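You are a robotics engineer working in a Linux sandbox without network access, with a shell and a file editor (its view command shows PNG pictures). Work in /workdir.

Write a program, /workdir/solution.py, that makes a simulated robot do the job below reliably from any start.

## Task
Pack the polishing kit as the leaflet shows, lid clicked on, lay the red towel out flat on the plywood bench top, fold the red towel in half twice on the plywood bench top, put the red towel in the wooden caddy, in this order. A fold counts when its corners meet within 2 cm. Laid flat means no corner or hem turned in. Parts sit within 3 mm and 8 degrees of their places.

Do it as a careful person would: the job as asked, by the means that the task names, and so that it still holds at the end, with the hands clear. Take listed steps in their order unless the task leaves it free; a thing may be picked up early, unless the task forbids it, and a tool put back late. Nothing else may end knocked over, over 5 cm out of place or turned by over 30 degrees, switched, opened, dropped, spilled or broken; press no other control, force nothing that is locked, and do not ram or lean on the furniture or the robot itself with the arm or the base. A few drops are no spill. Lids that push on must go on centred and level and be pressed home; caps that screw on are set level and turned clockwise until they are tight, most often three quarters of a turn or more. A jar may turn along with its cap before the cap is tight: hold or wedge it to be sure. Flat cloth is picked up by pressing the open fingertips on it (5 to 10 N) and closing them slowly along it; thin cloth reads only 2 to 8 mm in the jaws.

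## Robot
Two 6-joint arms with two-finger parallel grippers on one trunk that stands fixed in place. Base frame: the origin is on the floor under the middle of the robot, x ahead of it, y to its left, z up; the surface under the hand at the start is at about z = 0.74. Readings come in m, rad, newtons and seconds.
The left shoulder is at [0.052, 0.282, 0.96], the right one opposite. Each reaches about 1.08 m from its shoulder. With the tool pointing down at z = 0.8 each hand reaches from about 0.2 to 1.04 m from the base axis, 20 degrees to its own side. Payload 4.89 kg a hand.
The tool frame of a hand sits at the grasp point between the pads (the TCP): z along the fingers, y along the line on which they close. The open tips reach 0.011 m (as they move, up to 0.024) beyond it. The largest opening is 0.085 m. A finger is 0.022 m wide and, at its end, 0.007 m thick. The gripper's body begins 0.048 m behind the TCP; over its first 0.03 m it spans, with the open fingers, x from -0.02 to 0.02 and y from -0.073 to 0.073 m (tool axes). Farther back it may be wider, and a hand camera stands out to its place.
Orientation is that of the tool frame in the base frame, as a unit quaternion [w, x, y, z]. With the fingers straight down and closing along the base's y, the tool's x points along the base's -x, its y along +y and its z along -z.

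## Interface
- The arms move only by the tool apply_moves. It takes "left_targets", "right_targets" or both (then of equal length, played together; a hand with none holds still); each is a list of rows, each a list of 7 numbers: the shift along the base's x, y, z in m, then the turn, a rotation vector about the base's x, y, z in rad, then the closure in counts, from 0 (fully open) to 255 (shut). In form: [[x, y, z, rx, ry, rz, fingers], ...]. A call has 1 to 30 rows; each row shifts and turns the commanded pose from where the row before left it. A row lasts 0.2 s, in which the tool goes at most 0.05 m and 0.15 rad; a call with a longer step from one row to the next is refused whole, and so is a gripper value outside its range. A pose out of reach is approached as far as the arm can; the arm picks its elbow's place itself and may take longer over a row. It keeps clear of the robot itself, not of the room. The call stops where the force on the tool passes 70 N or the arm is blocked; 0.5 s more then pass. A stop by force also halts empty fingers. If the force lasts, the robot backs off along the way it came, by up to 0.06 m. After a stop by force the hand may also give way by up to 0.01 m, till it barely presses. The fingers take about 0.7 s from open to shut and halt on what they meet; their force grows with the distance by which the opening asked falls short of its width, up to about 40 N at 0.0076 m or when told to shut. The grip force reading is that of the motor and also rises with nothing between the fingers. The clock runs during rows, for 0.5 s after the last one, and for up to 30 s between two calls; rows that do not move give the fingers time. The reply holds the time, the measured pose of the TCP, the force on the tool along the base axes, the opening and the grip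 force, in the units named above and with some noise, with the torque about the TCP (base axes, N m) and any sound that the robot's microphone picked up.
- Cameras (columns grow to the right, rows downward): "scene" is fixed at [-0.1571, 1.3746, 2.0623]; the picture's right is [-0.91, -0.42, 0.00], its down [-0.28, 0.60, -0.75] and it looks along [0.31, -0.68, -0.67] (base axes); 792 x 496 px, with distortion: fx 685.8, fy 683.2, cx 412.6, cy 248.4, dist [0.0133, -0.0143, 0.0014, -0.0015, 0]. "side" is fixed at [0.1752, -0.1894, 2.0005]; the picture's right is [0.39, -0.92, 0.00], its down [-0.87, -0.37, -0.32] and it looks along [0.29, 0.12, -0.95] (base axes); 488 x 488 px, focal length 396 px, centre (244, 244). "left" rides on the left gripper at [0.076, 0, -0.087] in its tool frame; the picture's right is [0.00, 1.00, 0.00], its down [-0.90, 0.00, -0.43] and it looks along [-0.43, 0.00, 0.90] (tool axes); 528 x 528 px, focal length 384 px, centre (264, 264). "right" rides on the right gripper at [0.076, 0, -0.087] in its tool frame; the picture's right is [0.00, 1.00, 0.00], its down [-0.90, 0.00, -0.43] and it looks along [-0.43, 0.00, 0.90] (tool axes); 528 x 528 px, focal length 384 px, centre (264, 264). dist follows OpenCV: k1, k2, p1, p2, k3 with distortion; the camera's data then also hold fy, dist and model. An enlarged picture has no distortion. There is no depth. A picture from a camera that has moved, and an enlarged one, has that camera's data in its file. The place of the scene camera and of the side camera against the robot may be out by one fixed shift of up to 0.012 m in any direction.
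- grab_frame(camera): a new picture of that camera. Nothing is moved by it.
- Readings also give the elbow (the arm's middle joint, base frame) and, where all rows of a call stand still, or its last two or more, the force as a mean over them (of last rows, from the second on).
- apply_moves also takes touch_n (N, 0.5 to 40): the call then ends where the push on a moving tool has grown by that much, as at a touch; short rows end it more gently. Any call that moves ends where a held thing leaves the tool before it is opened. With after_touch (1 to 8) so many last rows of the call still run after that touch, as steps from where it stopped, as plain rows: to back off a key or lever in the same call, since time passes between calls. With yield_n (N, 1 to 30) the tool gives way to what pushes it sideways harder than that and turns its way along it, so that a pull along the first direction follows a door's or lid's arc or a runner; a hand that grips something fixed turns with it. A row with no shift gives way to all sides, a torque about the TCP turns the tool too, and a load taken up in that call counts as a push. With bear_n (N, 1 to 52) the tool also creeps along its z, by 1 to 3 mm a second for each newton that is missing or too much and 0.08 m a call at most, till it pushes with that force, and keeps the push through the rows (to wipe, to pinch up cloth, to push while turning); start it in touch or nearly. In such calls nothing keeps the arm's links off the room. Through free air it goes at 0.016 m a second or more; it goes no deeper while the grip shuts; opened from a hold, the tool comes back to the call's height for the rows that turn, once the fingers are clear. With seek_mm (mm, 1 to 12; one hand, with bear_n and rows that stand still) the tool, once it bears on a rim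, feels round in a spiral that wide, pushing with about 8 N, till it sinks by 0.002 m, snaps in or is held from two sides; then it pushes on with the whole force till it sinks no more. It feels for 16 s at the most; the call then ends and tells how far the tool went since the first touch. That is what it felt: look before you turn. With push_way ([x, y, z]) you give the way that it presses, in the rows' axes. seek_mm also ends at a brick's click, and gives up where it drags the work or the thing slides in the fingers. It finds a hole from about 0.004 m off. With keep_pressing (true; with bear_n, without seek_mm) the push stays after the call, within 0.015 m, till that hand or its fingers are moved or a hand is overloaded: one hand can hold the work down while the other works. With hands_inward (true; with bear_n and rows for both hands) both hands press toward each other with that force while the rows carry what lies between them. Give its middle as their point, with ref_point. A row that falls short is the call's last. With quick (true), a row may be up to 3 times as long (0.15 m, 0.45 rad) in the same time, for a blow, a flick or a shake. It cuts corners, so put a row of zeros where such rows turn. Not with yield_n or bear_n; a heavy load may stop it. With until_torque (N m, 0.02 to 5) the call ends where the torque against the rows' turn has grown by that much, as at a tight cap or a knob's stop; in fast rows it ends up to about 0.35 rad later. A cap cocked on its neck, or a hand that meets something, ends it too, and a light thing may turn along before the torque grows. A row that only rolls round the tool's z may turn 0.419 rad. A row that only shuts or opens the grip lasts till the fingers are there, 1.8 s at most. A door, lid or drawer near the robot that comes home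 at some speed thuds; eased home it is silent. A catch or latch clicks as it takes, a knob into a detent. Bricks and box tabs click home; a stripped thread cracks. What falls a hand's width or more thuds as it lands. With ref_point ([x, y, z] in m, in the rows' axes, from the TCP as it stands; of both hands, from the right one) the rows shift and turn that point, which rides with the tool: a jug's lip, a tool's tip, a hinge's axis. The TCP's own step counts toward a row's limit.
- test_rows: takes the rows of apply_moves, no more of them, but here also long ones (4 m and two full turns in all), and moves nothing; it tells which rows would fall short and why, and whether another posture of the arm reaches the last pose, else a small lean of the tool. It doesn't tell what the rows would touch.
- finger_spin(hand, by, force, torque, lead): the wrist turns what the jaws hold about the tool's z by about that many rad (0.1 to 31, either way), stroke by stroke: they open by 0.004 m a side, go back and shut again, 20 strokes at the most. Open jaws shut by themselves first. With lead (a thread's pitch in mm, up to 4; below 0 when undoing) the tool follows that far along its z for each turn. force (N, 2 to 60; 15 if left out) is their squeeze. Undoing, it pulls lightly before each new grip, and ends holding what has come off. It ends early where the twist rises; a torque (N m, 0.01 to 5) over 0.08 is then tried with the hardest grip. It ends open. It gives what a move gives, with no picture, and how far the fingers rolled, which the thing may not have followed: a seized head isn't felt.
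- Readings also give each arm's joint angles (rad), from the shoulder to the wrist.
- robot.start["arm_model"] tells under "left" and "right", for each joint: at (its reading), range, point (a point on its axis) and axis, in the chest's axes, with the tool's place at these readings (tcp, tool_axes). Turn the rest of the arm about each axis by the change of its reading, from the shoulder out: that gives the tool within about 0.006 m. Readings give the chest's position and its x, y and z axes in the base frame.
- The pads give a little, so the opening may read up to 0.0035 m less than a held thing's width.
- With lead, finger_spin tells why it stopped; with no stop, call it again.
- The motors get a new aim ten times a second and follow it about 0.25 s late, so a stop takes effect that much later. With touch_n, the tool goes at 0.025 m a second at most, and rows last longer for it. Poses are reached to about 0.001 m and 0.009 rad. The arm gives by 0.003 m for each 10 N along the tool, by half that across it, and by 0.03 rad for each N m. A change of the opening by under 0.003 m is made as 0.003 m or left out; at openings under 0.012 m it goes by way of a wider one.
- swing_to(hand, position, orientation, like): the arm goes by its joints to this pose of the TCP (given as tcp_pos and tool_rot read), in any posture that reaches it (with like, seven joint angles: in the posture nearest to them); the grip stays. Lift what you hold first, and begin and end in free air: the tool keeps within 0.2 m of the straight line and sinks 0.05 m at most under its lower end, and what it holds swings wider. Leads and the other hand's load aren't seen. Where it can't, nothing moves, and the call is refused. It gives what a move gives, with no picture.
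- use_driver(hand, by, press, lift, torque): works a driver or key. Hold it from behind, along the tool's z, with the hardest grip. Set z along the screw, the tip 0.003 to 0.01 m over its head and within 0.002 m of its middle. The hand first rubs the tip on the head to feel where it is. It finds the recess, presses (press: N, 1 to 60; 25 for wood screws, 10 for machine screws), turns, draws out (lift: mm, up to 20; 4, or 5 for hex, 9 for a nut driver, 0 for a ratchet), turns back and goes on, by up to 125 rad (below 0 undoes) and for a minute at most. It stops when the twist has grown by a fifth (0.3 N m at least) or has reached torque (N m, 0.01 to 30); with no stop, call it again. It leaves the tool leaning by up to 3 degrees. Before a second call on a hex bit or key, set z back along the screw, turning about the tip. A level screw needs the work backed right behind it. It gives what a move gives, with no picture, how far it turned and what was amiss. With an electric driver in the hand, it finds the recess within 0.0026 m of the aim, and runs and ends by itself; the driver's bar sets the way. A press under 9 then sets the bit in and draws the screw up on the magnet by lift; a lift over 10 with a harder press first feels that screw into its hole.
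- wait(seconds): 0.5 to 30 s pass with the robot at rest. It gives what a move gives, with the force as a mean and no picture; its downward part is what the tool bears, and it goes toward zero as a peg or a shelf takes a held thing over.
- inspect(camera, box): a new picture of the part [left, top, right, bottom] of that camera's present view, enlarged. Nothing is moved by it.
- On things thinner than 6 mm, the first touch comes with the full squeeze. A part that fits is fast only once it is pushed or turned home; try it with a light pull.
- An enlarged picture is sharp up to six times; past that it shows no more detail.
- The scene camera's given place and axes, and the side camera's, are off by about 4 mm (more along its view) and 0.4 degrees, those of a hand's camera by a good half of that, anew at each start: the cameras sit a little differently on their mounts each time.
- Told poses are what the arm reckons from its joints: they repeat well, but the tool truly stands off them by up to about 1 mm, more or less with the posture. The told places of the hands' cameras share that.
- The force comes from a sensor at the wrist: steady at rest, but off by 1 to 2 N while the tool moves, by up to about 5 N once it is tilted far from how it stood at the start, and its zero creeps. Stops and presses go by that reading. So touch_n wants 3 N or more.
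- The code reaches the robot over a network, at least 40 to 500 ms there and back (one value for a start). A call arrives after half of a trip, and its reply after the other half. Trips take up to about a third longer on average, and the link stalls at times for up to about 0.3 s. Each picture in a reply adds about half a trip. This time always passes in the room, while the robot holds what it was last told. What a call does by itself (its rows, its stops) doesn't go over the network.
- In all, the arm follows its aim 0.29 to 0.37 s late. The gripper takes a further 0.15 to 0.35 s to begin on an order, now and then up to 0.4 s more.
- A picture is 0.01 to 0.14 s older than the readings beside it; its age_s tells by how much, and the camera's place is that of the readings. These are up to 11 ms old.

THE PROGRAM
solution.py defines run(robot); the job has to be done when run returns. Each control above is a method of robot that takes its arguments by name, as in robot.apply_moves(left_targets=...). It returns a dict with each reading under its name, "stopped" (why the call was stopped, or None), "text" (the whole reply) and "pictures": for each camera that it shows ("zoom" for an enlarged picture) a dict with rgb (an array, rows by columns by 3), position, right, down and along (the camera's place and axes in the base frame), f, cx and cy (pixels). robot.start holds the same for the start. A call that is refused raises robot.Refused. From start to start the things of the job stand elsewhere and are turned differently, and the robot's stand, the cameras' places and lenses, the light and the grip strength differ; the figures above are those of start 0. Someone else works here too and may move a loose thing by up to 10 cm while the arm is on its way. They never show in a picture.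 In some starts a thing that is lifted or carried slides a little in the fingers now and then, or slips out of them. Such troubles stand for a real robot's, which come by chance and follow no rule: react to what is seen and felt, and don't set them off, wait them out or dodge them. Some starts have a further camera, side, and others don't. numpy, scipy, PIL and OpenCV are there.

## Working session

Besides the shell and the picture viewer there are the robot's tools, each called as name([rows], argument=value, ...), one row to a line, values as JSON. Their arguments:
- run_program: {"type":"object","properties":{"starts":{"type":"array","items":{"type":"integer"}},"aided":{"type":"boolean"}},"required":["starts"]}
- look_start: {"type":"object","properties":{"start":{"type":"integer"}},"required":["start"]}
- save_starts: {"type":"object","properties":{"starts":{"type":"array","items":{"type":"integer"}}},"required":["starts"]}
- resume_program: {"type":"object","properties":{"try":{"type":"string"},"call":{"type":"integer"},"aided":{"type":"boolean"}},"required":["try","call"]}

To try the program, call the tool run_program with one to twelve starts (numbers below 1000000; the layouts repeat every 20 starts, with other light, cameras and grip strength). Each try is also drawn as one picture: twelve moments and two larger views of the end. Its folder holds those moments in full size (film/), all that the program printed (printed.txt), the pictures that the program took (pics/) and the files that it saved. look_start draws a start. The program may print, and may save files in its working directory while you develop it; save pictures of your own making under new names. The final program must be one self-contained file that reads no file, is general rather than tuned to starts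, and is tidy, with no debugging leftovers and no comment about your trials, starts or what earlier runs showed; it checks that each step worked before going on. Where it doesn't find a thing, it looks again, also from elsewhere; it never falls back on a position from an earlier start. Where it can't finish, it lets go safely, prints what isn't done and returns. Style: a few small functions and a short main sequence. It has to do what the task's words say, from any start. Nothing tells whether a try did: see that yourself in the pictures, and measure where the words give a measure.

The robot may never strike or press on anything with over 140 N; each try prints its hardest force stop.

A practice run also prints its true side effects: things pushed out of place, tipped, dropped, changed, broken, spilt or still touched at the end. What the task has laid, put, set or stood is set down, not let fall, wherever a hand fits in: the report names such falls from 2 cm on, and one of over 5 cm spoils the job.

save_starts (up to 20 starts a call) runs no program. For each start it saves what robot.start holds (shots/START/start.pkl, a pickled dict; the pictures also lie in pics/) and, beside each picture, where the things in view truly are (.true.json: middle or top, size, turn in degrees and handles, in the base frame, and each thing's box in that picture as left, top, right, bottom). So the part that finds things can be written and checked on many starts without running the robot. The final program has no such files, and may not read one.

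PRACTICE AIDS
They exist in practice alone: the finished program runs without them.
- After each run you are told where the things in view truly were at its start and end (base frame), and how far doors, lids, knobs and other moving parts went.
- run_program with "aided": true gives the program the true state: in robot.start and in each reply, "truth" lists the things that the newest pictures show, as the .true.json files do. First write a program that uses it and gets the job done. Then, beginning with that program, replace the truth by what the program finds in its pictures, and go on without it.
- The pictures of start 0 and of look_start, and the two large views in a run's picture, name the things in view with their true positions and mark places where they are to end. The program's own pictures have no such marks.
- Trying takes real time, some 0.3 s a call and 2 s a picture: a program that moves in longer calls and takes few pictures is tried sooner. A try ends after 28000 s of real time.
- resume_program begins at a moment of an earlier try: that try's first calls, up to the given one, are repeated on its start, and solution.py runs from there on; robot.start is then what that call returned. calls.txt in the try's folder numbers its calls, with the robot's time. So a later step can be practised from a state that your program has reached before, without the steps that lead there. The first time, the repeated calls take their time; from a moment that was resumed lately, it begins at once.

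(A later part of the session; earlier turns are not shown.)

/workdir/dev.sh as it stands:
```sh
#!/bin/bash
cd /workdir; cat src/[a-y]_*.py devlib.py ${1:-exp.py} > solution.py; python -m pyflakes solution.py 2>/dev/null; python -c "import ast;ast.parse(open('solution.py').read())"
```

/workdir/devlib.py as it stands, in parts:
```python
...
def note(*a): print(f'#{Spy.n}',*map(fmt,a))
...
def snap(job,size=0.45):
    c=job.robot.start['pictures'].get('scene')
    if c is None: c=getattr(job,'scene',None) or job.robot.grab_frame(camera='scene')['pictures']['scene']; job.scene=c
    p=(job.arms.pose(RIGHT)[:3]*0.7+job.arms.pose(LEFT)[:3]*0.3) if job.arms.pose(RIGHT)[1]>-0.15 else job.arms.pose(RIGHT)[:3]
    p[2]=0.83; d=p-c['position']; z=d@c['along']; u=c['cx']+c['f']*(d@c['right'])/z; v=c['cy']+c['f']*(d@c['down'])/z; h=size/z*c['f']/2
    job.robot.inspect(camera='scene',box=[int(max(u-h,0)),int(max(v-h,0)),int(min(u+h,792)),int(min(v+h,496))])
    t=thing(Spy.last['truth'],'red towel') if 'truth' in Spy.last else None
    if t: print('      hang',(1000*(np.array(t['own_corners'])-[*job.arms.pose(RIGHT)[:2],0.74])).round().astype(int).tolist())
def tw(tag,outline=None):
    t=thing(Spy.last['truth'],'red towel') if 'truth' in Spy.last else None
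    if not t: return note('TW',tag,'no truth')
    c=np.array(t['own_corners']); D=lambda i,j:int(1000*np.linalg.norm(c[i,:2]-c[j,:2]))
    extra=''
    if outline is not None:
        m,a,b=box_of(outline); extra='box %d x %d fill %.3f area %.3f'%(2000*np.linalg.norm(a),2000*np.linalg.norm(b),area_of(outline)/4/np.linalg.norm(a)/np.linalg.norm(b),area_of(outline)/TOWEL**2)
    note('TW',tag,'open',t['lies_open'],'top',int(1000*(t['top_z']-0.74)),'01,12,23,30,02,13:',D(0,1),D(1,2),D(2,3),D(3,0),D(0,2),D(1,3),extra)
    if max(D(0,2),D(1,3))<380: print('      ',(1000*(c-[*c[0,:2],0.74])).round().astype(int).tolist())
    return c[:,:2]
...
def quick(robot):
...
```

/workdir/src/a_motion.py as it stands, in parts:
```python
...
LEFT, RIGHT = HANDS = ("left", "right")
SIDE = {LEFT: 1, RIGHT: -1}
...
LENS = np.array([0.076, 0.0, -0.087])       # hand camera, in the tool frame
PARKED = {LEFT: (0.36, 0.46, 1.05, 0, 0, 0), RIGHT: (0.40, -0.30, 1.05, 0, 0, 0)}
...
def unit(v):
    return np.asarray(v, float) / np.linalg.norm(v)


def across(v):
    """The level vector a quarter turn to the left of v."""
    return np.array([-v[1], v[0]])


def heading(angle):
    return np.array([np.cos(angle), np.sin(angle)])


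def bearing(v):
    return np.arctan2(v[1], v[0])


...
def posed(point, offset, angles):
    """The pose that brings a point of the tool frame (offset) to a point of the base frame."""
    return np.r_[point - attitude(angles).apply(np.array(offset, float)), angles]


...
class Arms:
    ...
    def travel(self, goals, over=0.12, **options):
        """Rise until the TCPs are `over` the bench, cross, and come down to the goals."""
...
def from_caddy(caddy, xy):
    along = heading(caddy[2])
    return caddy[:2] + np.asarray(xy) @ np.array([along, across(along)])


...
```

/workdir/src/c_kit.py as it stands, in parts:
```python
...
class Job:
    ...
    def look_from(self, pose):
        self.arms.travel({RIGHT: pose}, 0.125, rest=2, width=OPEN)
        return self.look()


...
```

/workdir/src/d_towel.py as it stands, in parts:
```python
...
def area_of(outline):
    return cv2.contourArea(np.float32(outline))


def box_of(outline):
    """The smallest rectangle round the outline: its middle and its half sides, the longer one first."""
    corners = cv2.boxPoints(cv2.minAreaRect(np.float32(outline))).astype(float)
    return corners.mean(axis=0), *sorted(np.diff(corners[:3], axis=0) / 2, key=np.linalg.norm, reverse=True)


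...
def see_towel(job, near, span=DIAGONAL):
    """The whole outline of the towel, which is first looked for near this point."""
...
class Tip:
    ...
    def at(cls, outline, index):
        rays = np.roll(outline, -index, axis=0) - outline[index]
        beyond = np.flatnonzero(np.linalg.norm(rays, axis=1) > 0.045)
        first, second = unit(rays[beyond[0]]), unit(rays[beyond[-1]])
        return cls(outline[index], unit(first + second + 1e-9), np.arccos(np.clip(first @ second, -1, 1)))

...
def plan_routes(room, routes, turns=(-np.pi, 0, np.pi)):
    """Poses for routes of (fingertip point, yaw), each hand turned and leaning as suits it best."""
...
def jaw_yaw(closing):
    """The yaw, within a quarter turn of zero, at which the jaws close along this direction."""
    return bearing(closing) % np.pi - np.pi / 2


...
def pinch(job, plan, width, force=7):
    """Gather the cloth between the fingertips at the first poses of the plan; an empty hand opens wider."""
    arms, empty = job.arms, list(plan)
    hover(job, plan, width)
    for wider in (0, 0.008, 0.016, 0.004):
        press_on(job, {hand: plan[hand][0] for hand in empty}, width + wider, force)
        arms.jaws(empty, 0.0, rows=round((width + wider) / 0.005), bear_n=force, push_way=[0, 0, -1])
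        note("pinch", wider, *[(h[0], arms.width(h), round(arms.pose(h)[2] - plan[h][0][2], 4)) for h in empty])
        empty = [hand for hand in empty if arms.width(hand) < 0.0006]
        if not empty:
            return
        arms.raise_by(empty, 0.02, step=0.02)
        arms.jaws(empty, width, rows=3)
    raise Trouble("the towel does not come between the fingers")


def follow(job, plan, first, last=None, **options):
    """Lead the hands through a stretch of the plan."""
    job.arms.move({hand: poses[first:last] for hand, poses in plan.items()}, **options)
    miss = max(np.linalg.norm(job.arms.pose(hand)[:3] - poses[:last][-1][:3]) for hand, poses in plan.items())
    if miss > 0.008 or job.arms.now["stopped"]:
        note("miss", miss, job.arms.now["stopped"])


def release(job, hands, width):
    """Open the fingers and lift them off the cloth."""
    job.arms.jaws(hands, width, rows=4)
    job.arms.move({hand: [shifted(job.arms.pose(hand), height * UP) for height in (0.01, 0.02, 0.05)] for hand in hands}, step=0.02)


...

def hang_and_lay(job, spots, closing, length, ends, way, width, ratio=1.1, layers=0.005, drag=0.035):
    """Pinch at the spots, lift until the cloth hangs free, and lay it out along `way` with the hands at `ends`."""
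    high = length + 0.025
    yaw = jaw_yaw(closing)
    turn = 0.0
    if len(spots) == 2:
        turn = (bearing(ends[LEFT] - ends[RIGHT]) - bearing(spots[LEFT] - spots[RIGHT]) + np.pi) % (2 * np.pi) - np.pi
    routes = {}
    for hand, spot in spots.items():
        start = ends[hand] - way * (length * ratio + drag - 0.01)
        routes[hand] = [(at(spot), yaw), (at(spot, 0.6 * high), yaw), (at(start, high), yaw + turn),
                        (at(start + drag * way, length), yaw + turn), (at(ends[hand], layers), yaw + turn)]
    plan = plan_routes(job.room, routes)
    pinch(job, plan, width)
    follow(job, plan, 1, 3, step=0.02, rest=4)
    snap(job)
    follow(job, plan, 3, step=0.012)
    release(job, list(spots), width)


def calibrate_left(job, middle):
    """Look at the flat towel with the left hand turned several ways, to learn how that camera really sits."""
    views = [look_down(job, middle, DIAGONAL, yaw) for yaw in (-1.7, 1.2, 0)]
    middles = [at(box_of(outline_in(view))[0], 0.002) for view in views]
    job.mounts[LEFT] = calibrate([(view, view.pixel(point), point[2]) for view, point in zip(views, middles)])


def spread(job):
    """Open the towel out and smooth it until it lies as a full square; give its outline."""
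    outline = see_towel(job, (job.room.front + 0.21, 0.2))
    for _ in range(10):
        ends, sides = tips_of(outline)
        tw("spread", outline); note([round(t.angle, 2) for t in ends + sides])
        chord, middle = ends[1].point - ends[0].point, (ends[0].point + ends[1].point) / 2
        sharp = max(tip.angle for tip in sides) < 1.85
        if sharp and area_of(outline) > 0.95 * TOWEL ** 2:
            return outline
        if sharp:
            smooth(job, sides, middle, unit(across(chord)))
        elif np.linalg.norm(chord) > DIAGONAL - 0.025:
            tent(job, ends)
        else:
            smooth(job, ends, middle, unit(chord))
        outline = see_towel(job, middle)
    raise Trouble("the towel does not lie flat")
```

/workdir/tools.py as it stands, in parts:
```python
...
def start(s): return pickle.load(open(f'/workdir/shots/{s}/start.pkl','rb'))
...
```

run_program(starts=[1,8,11,19], aided=true)

```text
start 1: the program ran to its end; ended at 745 s after 262 calls; force stops 0; side effects: none; picture: runs/025_start1/film.png
truly, at the start (base frame, m): wooden caddy middle [0.749, -0.358, 0.755], turned -2.0 degrees; wax tin middle [0.777, -0.127, 0.755], turned -88.0 degrees; round waxing brush middle [0.739, -0.043, 0.776], turned 24.0 degrees; phial of polish middle [0.561, -0.261, 0.776], turned -47.0 degrees; carnauba stick middle [0.521, -0.15, 0.765], turned 50.0 degrees; tin lid middle [0.668, -0.132, 0.745], turned -139.0 degrees; red towel middle [0.634, 0.195, 0.744], its own corners [[0.594, 0.167, 0.742], [0.493, 0.013, 0.741], [0.634, 0.237, 0.742], [0.787, 0.369, 0.741]], 68% lying open; plywood bench top top [0.79, -0.035, 0.74], turned -90.0 degrees; wooden caddy top [0.748, -0.395, 0.745], turned -2.0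 degrees
truly, at the end (base frame, m): wooden caddy middle [0.749, -0.358, 0.755], turned -2.0 degrees; wax tin middle [0.777, -0.127, 0.755], turned -88.0 degrees; round waxing brush middle [0.739, -0.043, 0.776], turned 24.0 degrees; phial of polish middle [0.561, -0.261, 0.776], turned -47.0 degrees; carnauba stick middle [0.521, -0.15, 0.765], turned 50.0 degrees; tin lid middle [0.668, -0.132, 0.745], turned -139.0 degrees; red towel middle [0.663, 0.055, 0.743], its own corners [[0.754, 0.213, 0.741], [0.489, 0.041, 0.742], [0.486, 0.031, 0.741], [0.734, 0.198, 0.741]], 51% lying open; plywood bench top top [0.79, -0.035, 0.74], turned -90.0 degrees; wooden caddy top [0.748, -0.395, 0.745], turned -2.0 degrees; leaflet middle [1.002, -0.187, 0.873], turned -87.0 degrees
#3 TW spread open 0.680 top 25 01,12,23,30,02,13: 184 264 202 279 80 461 box 439 x 217 fill 0.730 area 0.655
#3 [1.61, 1.59, 2.24, 2.17]
#7 pinch 0 ('l', 0.0, 0.0014) ('r', 0.0018, 0.0015)
#12 pinch 0.008 ('l', 0.0024, 0.0015)
#18 TW spread open 0.420 top 33 01,12,23,30,02,13: 250 254 244 249 226 445 box 405 x 200 fill 0.510 area 0.390
#18 [1.46, 1.42, 1.61, 1.59]
#25 TW spread open 0.960 top 15 01,12,23,30,02,13: 326 319 321 323 461 450 box 325 x 323 fill 0.935 area 0.925
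#25 [1.59, 1.55, 1.48, 1.59]
#32 TW spread open 0.990 top 7 01,12,23,30,02,13: 326 327 327 325 460 464 box 325 x 324 fill 0.956 area 0.948
#32 [1.55, 1.53, 1.64, 1.55]
#39 TW spread open 0.990 top 11 01,12,23,30,02,13: 325 327 327 325 465 458 box 326 x 325 fill 0.954 area 0.954
#39 [1.61, 1.57, 1.53, 1.57]
#51 pinch 0 ('l', 0.0021, 0.0014) ('r', 0.0024, 0.0016)
      hang [[264, 163, 27], [-22, 6, 25], [-15, -16, 25], [268, 145, 28]]
V 0.05 7.0 5.0 0.0 box 330 x 163 w [3.2 6.6] d0 [166. 162. 161. 167.] moved [51. 61. 49. 49.] lat [ -8. -12.   5.   4.] z [1. 3. 1. 3.]
V 0.07 7.0 5.0 0.0 box 329 x 164 w [5.9 4.6] d0 [166. 154. 160. 166.] moved [63. 64. 61. 70.] lat [ 5.  6. -1. -7.] z [1. 3. 1. 1.]
V 0.085 7.0 5.0 0.0 box 327 x 164 w [4.9 8.8] d0 [165. 163. 163. 166.] moved [63. 70. 79. 82.] lat [  4.   2. -10. -10.] z [1. 2. 1. 3.]
#125 miss 0.008 None
V 0.05 12.0 5.0 0.0 box 329 x 165 w [8.8 7.3] d0 [158. 154. 155. 161.] moved [51. 50. 48. 56.] lat [-3. -2. -3. -4.] z [1. 3. 1. 2.]
V 0.07 12.0 5.0 0.0 box 325 x 162 w [4.9 4.9] d0 [163. 163. 162. 162.] moved [53. 57. 63. 62.] lat [ 4.  3. -6. -5.] z [1. 3. 1. 3.]
V 0.06 4.0 5.0 0.0 box 325 x 165 w [4.6 3.5] d0 [156. 153. 150. 158.] moved [50. 51. 52. 57.] lat [8. 7. 6. 4.] z [1. 3. 1. 3.]
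V 0.06 7.0 3.0 0.0 box 327 x 165 w [3.5 3.5] d0 [159. 154. 156. 159.] moved [53. 51. 56. 58.] lat [7. 7. 3. 1.] z [1. 3. 1. 3.]
V 0.06 7.0 5.0 0.024 box 325 x 166 w [3.2 3.8] d0 [154. 150. 151. 158.] moved [54. 52. 53. 58.] lat [6. 6. 7. 4.] z [1. 3. 1. 3.]
V 0.07 7.0 5.0 0.03 box 326 x 165 w [4.6 4.9] d0 [158. 155. 145. 164.] moved [62. 73. 59. 63.] lat [ 1. -4.  2. -1.] z [1. 3. 1. 1.]
V 0.085 10.0 5.0 0.03 box 325 x 169 w [5.3 4.9] d0 [155. 145. 131. 155.] moved [70. 69. 63. 68.] lat [6. 7. 7. 2.] z [1. 2. 1. 1.]

start 8: the program ran to its end; ended at 749 s after 262 calls; force stops 0; side effects: none; picture: runs/025_start8/film.png
truly, at the start (base frame, m): wooden caddy middle [0.721, -0.292, 0.755], turned 104.0 degrees; wax tin middle [0.878, -0.03, 0.755], turned -172.0 degrees; round waxing brush middle [0.534, -0.042, 0.776], turned -161.0 degrees; phial of polish middle [0.717, 0.006, 0.776], turned 72.0 degrees; carnauba stick middle [0.634, -0.023, 0.765], turned -69.0 degrees; tin lid middle [0.731, -0.092, 0.745], turned 98.0 degrees; red towel middle [0.719, 0.257, 0.744], its own corners [[0.676, 0.234, 0.742], [0.555, 0.095, 0.741], [0.725, 0.299, 0.742], [0.893, 0.409, 0.741]], 67% lying open; plywood bench top top [0.84, 0.015, 0.74], turned -90.0 degrees; wooden caddy top [0.757, -0.283, 0.745], turned 104.0 degrees
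truly, at the end (base frame, m): wooden caddy middle [0.721, -0.292, 0.755], turned 104.0 degrees; wax tin middle [0.878, -0.03, 0.755], turned -172.0 degrees; round waxing brush middle [0.534, -0.042, 0.776], turned -161.0 degrees; phial of polish middle [0.717, 0.005, 0.776], turned 72.0 degrees; carnauba stick middle [0.665, -0.074, 0.751], turned -147.0 degrees; tin lid middle [0.731, -0.092, 0.745], turned 98.0 degrees; red towel middle [0.718, 0.101, 0.743], its own corners [[0.833, 0.238, 0.741], [0.534, 0.108, 0.742], [0.544, 0.11, 0.741], [0.851, 0.224, 0.741]], 51% lying open; plywood bench top top [0.84, 0.015, 0.74], turned -90.0 degrees; wooden caddy top [0.757, -0.283, 0.745], turned 104.0 degrees; leaflet middle [1.041, -0.075, 0.873], turned -95.0 degrees
#3 TW spread open 0.670 top 26 01,12,23,30,02,13: 184 265 200 278 81 461 box 438 x 216 fill 0.732 area 0.655
#3 [1.62, 1.61, 2.23, 2.24]
#7 pinch 0 ('l', 0.0, 0.0011) ('r', 0.0021, 0.0011)
#12 pinch 0.008 ('l', 0.0028, 0.0011)
#18 TW spread open 0.400 top 30 01,12,23,30,02,13: 246 255 250 253 226 448 box 413 x 199 fill 0.471 area 0.366
#18 [0.87, 1.28, 1.66, 1.59]
#25 TW spread open 0.940 top 27 01,12,23,30,02,13: 316 309 328 325 463 440 box 324 x 323 fill 0.913 area 0.899
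#25 [1.61, 1.59, 1.53, 1.35]
#32 TW spread open 0.970 top 15 01,12,23,30,02,13: 321 317 328 326 454 458 box 326 x 321 fill 0.945 area 0.935
#32 [1.48, 1.55, 1.68, 1.59]
#39 TW spread open 0.990 top 13 01,12,23,30,02,13: 325 318 326 326 456 459 box 326 x 322 fill 0.959 area 0.950
#39 [1.66, 1.53, 1.64, 1.59]
#51 pinch 0 ('l', 0.0035, 0.0012) ('r', 0.0032, 0.001)
      hang [[258, 160, 26], [-27, -1, 27], [-20, -15, 25], [267, 142, 27]]
V 0.07 7.0 5.0 0.0 box 327 x 163 w [ 6.3 10.9] d0 [166. 166. 164. 164.] moved [62. 61. 59. 63.] lat [-7. -8. -4. -7.] z [1. 7. 1. 2.]
V 0.085 7.0 5.0 0.0 box 326 x 161 w [10.5  6.3] d0 [163. 166. 164. 162.] moved [72. 74. 54. 54.] lat [-4. -4.  9. 10.] z [1. 3. 1. 2.]
V 0.05 12.0 5.0 0.0 box 326 x 161 w [8.4 6.3] d0 [164. 165. 165. 162.] moved [54. 56. 53. 55.] lat [-1. -1.  1. -2.] z [1. 6. 1. 3.]
V 0.07 12.0 5.0 0.0 box 326 x 161 w [4.6 4.9] d0 [163. 166. 164. 160.] moved [63. 68. 65. 69.] lat [-8. -6. -4. -5.] z [1. 7. 1. 2.]
V 0.06 4.0 5.0 0.0 box 328 x 161 w [6.3 3.8] d0 [163. 167. 165. 158.] moved [66. 68. 55. 65.] lat [-14. -14. -10. -17.] z [1. 3. 1. 1.]
V 0.06 7.0 3.0 0.0 box 319 x 165 w [5.6 4.6] d0 [158. 159. 146. 161.] moved [62. 61. 61. 60.] lat [-2. -1. -5. -7.] z [1. 6. 1. 1.]
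V 0.06 7.0 5.0 0.024 box 331 x 161 w [3.8 4.6] d0 [160. 169. 158. 168.] moved [63. 68. 73. 67.] lat [ -3.  -6. -12. -10.] z [1. 3. 1. 1.]
V 0.07 7.0 5.0 0.03 box 330 x 161 w [3.8 4.6] d0 [161. 169. 157. 166.] moved [68. 74. 71. 65.] lat [-5. -7. -8. -6.] z [1. 2. 1. 1.]
#228 ! apply_moves stopped in row 6 (left hand): the held thing left the tool; the commanded pose is now the measured one []
V 0.085 10.0 5.0 0.03 box 324 x 164 w [11.5  4.6] d0 [159. 164. 151. 162.] moved [57. 62. 52. 54.] lat [14. 15. 14. 15.] z [1. 4. 1. 1.]
V 0.05 7.0 5.0 0.0 box 328 x 163 w [10.5  3.5] d0 [161. 168. 159. 166.] moved [46. 48. 55. 45.] lat [ 0.  1. -7. -0.] z [1. 2. 1. 1.]

start 11: the program ran to its end; ended at 748 s after 255 calls; force stops 0; side effects: none; picture: runs/025_start11/film.png
truly, at the start (base frame, m): wooden caddy middle [0.684, -0.364, 0.755], turned -31.0 degrees; wax tin middle [0.761, -0.022, 0.755], turned -90.0 degrees; round waxing brush middle [0.59, -0.049, 0.776], turned 129.0 degrees; phial of polish middle [0.5, -0.086, 0.776], turned -31.0 degrees; carnauba stick middle [0.521, -0.033, 0.765], turned -73.0 degrees; tin lid middle [0.789, -0.106, 0.745], turned 138.0 degrees; red towel middle [0.668, 0.24, 0.744], its own corners [[0.622, 0.222, 0.742], [0.485, 0.099, 0.741], [0.678, 0.28, 0.742], [0.858, 0.37, 0.741]], 68% lying open; plywood bench top top [0.79, 0.015, 0.74], turned -90.0 degrees; wooden caddy top [0.665, -0.395, 0.745], turned -31.0 degrees
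truly, at the end (base frame, m): wooden caddy middle [0.684, -0.364, 0.755], turned -31.0 degrees; wax tin middle [0.761, -0.022, 0.755], turned -90.0 degrees; round waxing brush middle [0.612, -0.059, 0.776], turned 149.0 degrees; phial of polish middle [0.5, -0.086, 0.776], turned -31.0 degrees; carnauba stick middle [0.521, -0.033, 0.765], turned -73.0 degrees; tin lid middle [0.789, -0.106, 0.745], turned 138.0 degrees; red towel middle [0.671, 0.069, 0.743], its own corners [[0.818, 0.178, 0.743], [0.499, 0.116, 0.741], [0.495, 0.1, 0.741], [0.814, 0.174, 0.741]], 50% lying open; plywood bench top top [0.79, 0.015, 0.74], turned -90.0 degrees; wooden caddy top [0.665, -0.395, 0.745], turned -31.0 degrees; leaflet middle [1.024, -0.179, 0.873], turned -89.0 degrees
#3 TW spread open 0.680 top 25 01,12,23,30,02,13: 184 264 201 278 80 461 box 444 x 219 fill 0.729 area 0.668
#3 [1.59, 1.61, 2.25, 2.24]
#7 pinch 0 ('l', 0.0, 0.0009) ('r', 0.0021, 0.002)
#12 pinch 0.008 ('l', 0.0023, 0.001)
#18 TW spread open 0.410 top 31 01,12,23,30,02,13: 245 246 251 251 215 448 box 420 x 196 fill 0.494 area 0.384
#18 [1.37, 1.37, 1.61, 1.57]
#25 TW spread open 0.950 top 15 01,12,23,30,02,13: 325 322 317 324 460 452 box 327 x 325 fill 0.929 area 0.932
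#25 [1.61, 1.55, 1.53, 1.42]
#32 TW spread open 0.980 top 6 01,12,23,30,02,13: 326 326 325 325 458 463 box 327 x 326 fill 0.955 area 0.959
#32 [1.48, 1.55, 1.59, 1.55]
#44 pinch 0 ('l', 0.0021, 0.0009) ('r', 0.0048, 0.0012)
      hang [[265, 167, 27], [-19, 6, 28], [-4, -22, 29], [273, 151, 28]]
V 0.05 7.0 5.0 0.0 box 331 x 165 w [6.1 4.4] d0 [165. 163. 164. 165.] moved [45. 58. 58. 59.] lat [-10. -11.  -9.  -8.] z [1. 1. 1. 3.]
V 0.07 7.0 5.0 0.0 box 325 x 174 w [8.4 4.8] d0 [152. 137. 147. 147.] moved [66. 68. 63. 62.] lat [-9. -8. -3. -2.] z [1. 2. 1. 3.]
V 0.085 7.0 5.0 0.0 box 324 x 175 w [13.2  6.3] d0 [154. 140. 145. 148.] moved [67. 68. 64. 62.] lat [-2. -1.  7.  9.] z [1. 2. 1. 3.]
V 0.05 12.0 5.0 0.0 box 327 x 169 w [9.7 8.4] d0 [159. 149. 155. 160.] moved [36. 39. 35. 35.] lat [7. 4. 6. 7.] z [1. 1. 1. 3.]
V 0.07 12.0 5.0 0.0 box 332 x 168 w [9.2 4.8] d0 [165. 153. 158. 162.] moved [60. 62. 55. 55.] lat [-9. -7.  2.  2.] z [1. 1. 1. 3.]
V 0.06 4.0 5.0 0.0 box 327 x 177 w [4.4 4.4] d0 [155. 141. 138. 145.] moved [57. 57. 45. 43.] lat [ 0.  0.  8. 10.] z [1. 1. 1. 2.]
V 0.06 7.0 3.0 0.0 box 326 x 176 w [3.6 3.6] d0 [155. 141. 136. 145.] moved [52. 52. 45. 43.] lat [1. 1. 8. 9.] z [1. 1. 1. 2.]
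V 0.06 7.0 5.0 0.024 box 326 x 173 w [3.6 4.4] d0 [157. 142. 136. 148.] moved [49. 46. 47. 47.] lat [ 9.  9. 10.  9.] z [1. 1. 1. 2.]
V 0.07 7.0 5.0 0.03 box 329 x 170 w [5.3 4. ] d0 [162. 150. 147. 158.] moved [62. 69. 52. 58.] lat [-4. -4.  7.  6.] z [1. 1. 1. 3.]
#241 ! apply_moves stopped in row 4 (left hand): the held thing left the tool; the commanded pose is now the measured one []
V 0.085 10.0 5.0 0.03 box 331 x 168 w [8.8 4.8] d0 [165. 150. 155. 161.] moved [69. 68. 57. 59.] lat [ 1.  2. 15. 16.] z [1. 1. 1. 3.]

start 19: the program crashed; ended at 238 s after 79 calls; force stops 0; side effects: kit tin is still touched; picture: runs/025_start19/film.png
truly, at the start (base frame, m): wooden caddy middle [0.667, -0.376, 0.755], turned 23.0 degrees; wax tin middle [0.714, 0.014, 0.755], turned -94.0 degrees; round waxing brush middle [0.522, -0.03, 0.776], turned -92.0 degrees; phial of polish middle [0.481, -0.14, 0.776], turned 170.0 degrees; carnauba stick middle [0.776, -0.118, 0.765], turned -22.0 degrees; tin lid middle [0.812, -0.054, 0.745], turned 85.0 degrees; red towel middle [0.653, 0.263, 0.744], its own corners [[0.607, 0.245, 0.742], [0.471, 0.121, 0.741], [0.663, 0.303, 0.742], [0.843, 0.394, 0.741]], 68% lying open; plywood bench top top [0.79, 0.015, 0.74], turned -90.0 degrees; wooden caddy top [0.681, -0.41, 0.745], turned 23.0 degrees; leaflet middle [1.001, -0.209, 0.873], turned -96.0 degrees
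truly, at the end (base frame, m): wooden caddy middle [0.667, -0.376, 0.755], turned 23.0 degrees; wax tin middle [0.725, -0.005, 0.755], turned -80.0 degrees; round waxing brush middle [0.478, -0.033, 0.758], turned -62.0 degrees; phial of polish middle [0.481, -0.14, 0.776], turned 170.0 degrees; carnauba stick middle [0.776, -0.118, 0.765], turned -22.0 degrees; tin lid middle [0.812, -0.054, 0.745], turned 85.0 degrees; red towel middle [0.673, 0.05, 0.745], its own corners [[0.742, 0.204, 0.741], [0.517, 0.067, 0.741], [0.498, 0.018, 0.741], [0.78, 0.186, 0.741]], 48% lying open; plywood bench top top [0.79, 0.015, 0.74], turned -90.0 degrees; wooden caddy top [0.681, -0.41, 0.745], turned 23.0 degrees; leaflet middle [1.001, -0.209, 0.873], turned -96.0 degrees
#3 TW spread open 0.680 top 25 01,12,23,30,02,13: 184 264 201 279 80 461 box 436 x 215 fill 0.731 area 0.648
#3 [1.61, 1.61, 2.22, 2.22]
#7 pinch 0 ('l', 0.002, 0.0009) ('r', 0.002, 0.0012)
#13 TW spread open 0.430 top 31 01,12,23,30,02,13: 253 250 256 247 242 441 box 380 x 218 fill 0.498 area 0.389
#13 [1.37, 1.44, 1.64, 1.57]
#20 TW spread open 0.980 top 11 01,12,23,30,02,13: 324 327 328 322 466 454 box 325 x 322 fill 0.941 area 0.929
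#20 [1.61, 1.57, 1.55, 1.55]
#27 TW spread open 1.000 top 4 01,12,23,30,02,13: 327 327 328 327 460 466 box 325 x 322 fill 0.961 area 0.950
#27 [1.53, 1.53, 1.64, 1.59]
#34 TW spread open 1.000 top 8 01,12,23,30,02,13: 327 329 329 326 467 461 box 326 x 322 fill 0.962 area 0.952
#34 [1.61, 1.57, 1.55, 1.53]
#46 pinch 0 ('l', 0.0032, 0.0006) ('r', 0.002, 0.0006)
      hang [[249, 160, 30], [-31, -3, 28], [-26, -25, 28], [262, 134, 33]]
#59 ! apply_moves stopped in row 7 (right hand): the held thing left the tool; the commanded pose is now the measured one []
V 0.05 7.0 5.0 0.0 box 328 x 162 w [13.6 32.5] d0 [167. 162. 162. 166.] moved [17. 66. 17. 64.] lat [ -4. -31. -13. -39.] z [1. 1. 1. 1.]
#79 short [-0.3 -0.4  0.6] [ 3.9  3.5 12.2]
Traceback (most recent call last):
  File "solution.py", line 1150, in run
    hover(job,plan,W); press_on(job,{h:p[0] for h,p in plan.items()},W,F)
                       ~~~~~~~~^^^^^^^^^^^^^^^^^^^^^^^^^^^^^^^^^^^^^^^^^^
  File "solution.py", line 956, in press_on
    raise Trouble("a hand does not get to its place on the towel")
<run_path>.Trouble: a hand does not get to its place on the towel
```

```bash
cd /workdir
python - <<'EOF'
s=open('src/d_towel.py').read()
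s=s.replace("ratio=1.1, layers=0.005, drag=0.035):","ratio=1.1, layers=0.005, drag=0.035, force=7):").replace("    pinch(job, plan, width)\n    follow(job, plan, 1, 3","    pinch(job, plan, width, force)\n    follow(job, plan, 1, 3")
s=s.replace("area_of(outline) > 0.95 *","area_of(outline) > 0.945 *")
s=s.replace('''        tw("spread", outline); note([round(t.angle, 2) for t in ends + sides])\n''','')
s=s.replace('''        note("pinch", wider,''','''        if wider or len(plan) == 1 or force > 7: note("pinch", wider,''')
open('src/d_towel.py','w').write(s)
s=open('devlib.py').read()
s=s.replace("if max(D(0,2),D(1,3))<380: print","if max(D(0,2),D(1,3))<300: print")
open('devlib.py','w').write(s)
EOF
cat > exp.py <<'EOF'
def fold_once(job,outline):
    room=job.room
    m,a,b=box_of(outline); line=max((a,-a,b,-b),key=lambda v:v[1]); u=unit(line)
    spots={h:m+SIDE[h]*(line-0.02*u) for h in HANDS}
    home=np.array([room.front+0.21,0.15]); A=heading(0.7); way=-across(A)
    ends={h:home+0.065*way+SIDE[h]*A*(np.linalg.norm(line)-0.02) for h in HANDS}
    hang_and_lay(job,spots,across(u),0.155,ends,way,0.04)
    return home,way
def run(robot):
    job=quick(robot); room=job.room; arms=job.arms
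    seed=int(robot.start['left_tcp_pos'][0]*1e4)
    outline=spread(job); m=box_of(outline)[0]
    calibrate_left(job,m); outline=see_towel(job,m); tw('flat',outline)
    home,way=fold_once(job,outline)
    outline=see_towel(job,home,0.36); tw('fold1',outline); m,a,b=box_of(outline); A=unit(a)*np.sign(a[0]); B=unit(b)*np.sign(b@way)
    W=(0.05,0.065)[seed%2]; note('variant',W,seed//2%2)
    arms.travel({LEFT:PARKED[LEFT]},0.15)
    hang_and_lay(job,{RIGHT:m},A,0.163-W/2+0.012,{RIGHT:home-0.07*A},-A,W,layers=0.008,force=12)
    outline=see_towel(job,home,0.25); c=tw('fold2',outline); m,a,b=box_of(outline)
    arms.travel({LEFT:PARKED[LEFT]},0.15)
    tray=from_caddy(room.caddy,(0,-0.037))
    corner=max((m+i*a+j*b for i in (-1,1) for j in (-1,1)),key=lambda p:p@(A-B))
    if seed//2%2:
        closing=unit(max((a,b),key=lambda v:abs(v@B))); yaw=jaw_yaw(closing)
        turn=(room.caddy[2]-bearing(closing)+np.pi/4)%(np.pi/2)-np.pi/4
        plan=plan_routes(room,{RIGHT:[(at(m),yaw),(at(m,0.11),yaw),(at(tray,0.11),yaw+turn),(at(tray,0.015),yaw+turn)]})
        pinch(job,plan,0.07,12); follow(job,plan,1,3,step=0.02,rest=3); snap(job,0.35); follow(job,plan,3,step=0.01); snap(job,0.35); release(job,[RIGHT],0.07)
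    else:
        d=unit(corner-m); spot=corner-0.045*d; yaw=jaw_yaw(across(d))
        e=max((heading(room.caddy[2]-np.pi/2+s*np.pi/4) for s in (-1,1)),key=lambda v:v[1])
        turn=(bearing(e)-bearing(d)+np.pi/2)%np.pi-np.pi/2
        end=tray+0.07*e
        plan=plan_routes(room,{RIGHT:[(at(spot),yaw),(at(m,0.23),yaw),(at(end-0.19*e,0.23),yaw+turn),(at(end-0.19*e,0.195),yaw+turn),(at(end-0.16*e,0.175),yaw+turn),(at(end,0.02),yaw+turn)]},turns=np.pi*np.arange(-2,3))
        pinch(job,plan,0.05,12); follow(job,plan,1,3,step=0.02,rest=3); snap(job,0.35); follow(job,plan,3,step=0.012); snap(job,0.35); release(job,[RIGHT],0.05)
    job.look_from(posed(at(tray),LENS+0.35*np.array([-0.2,0,0.98]),(0,0,0))); tw('tray')
EOF
./dev.sh
```

```text
(no output)
```

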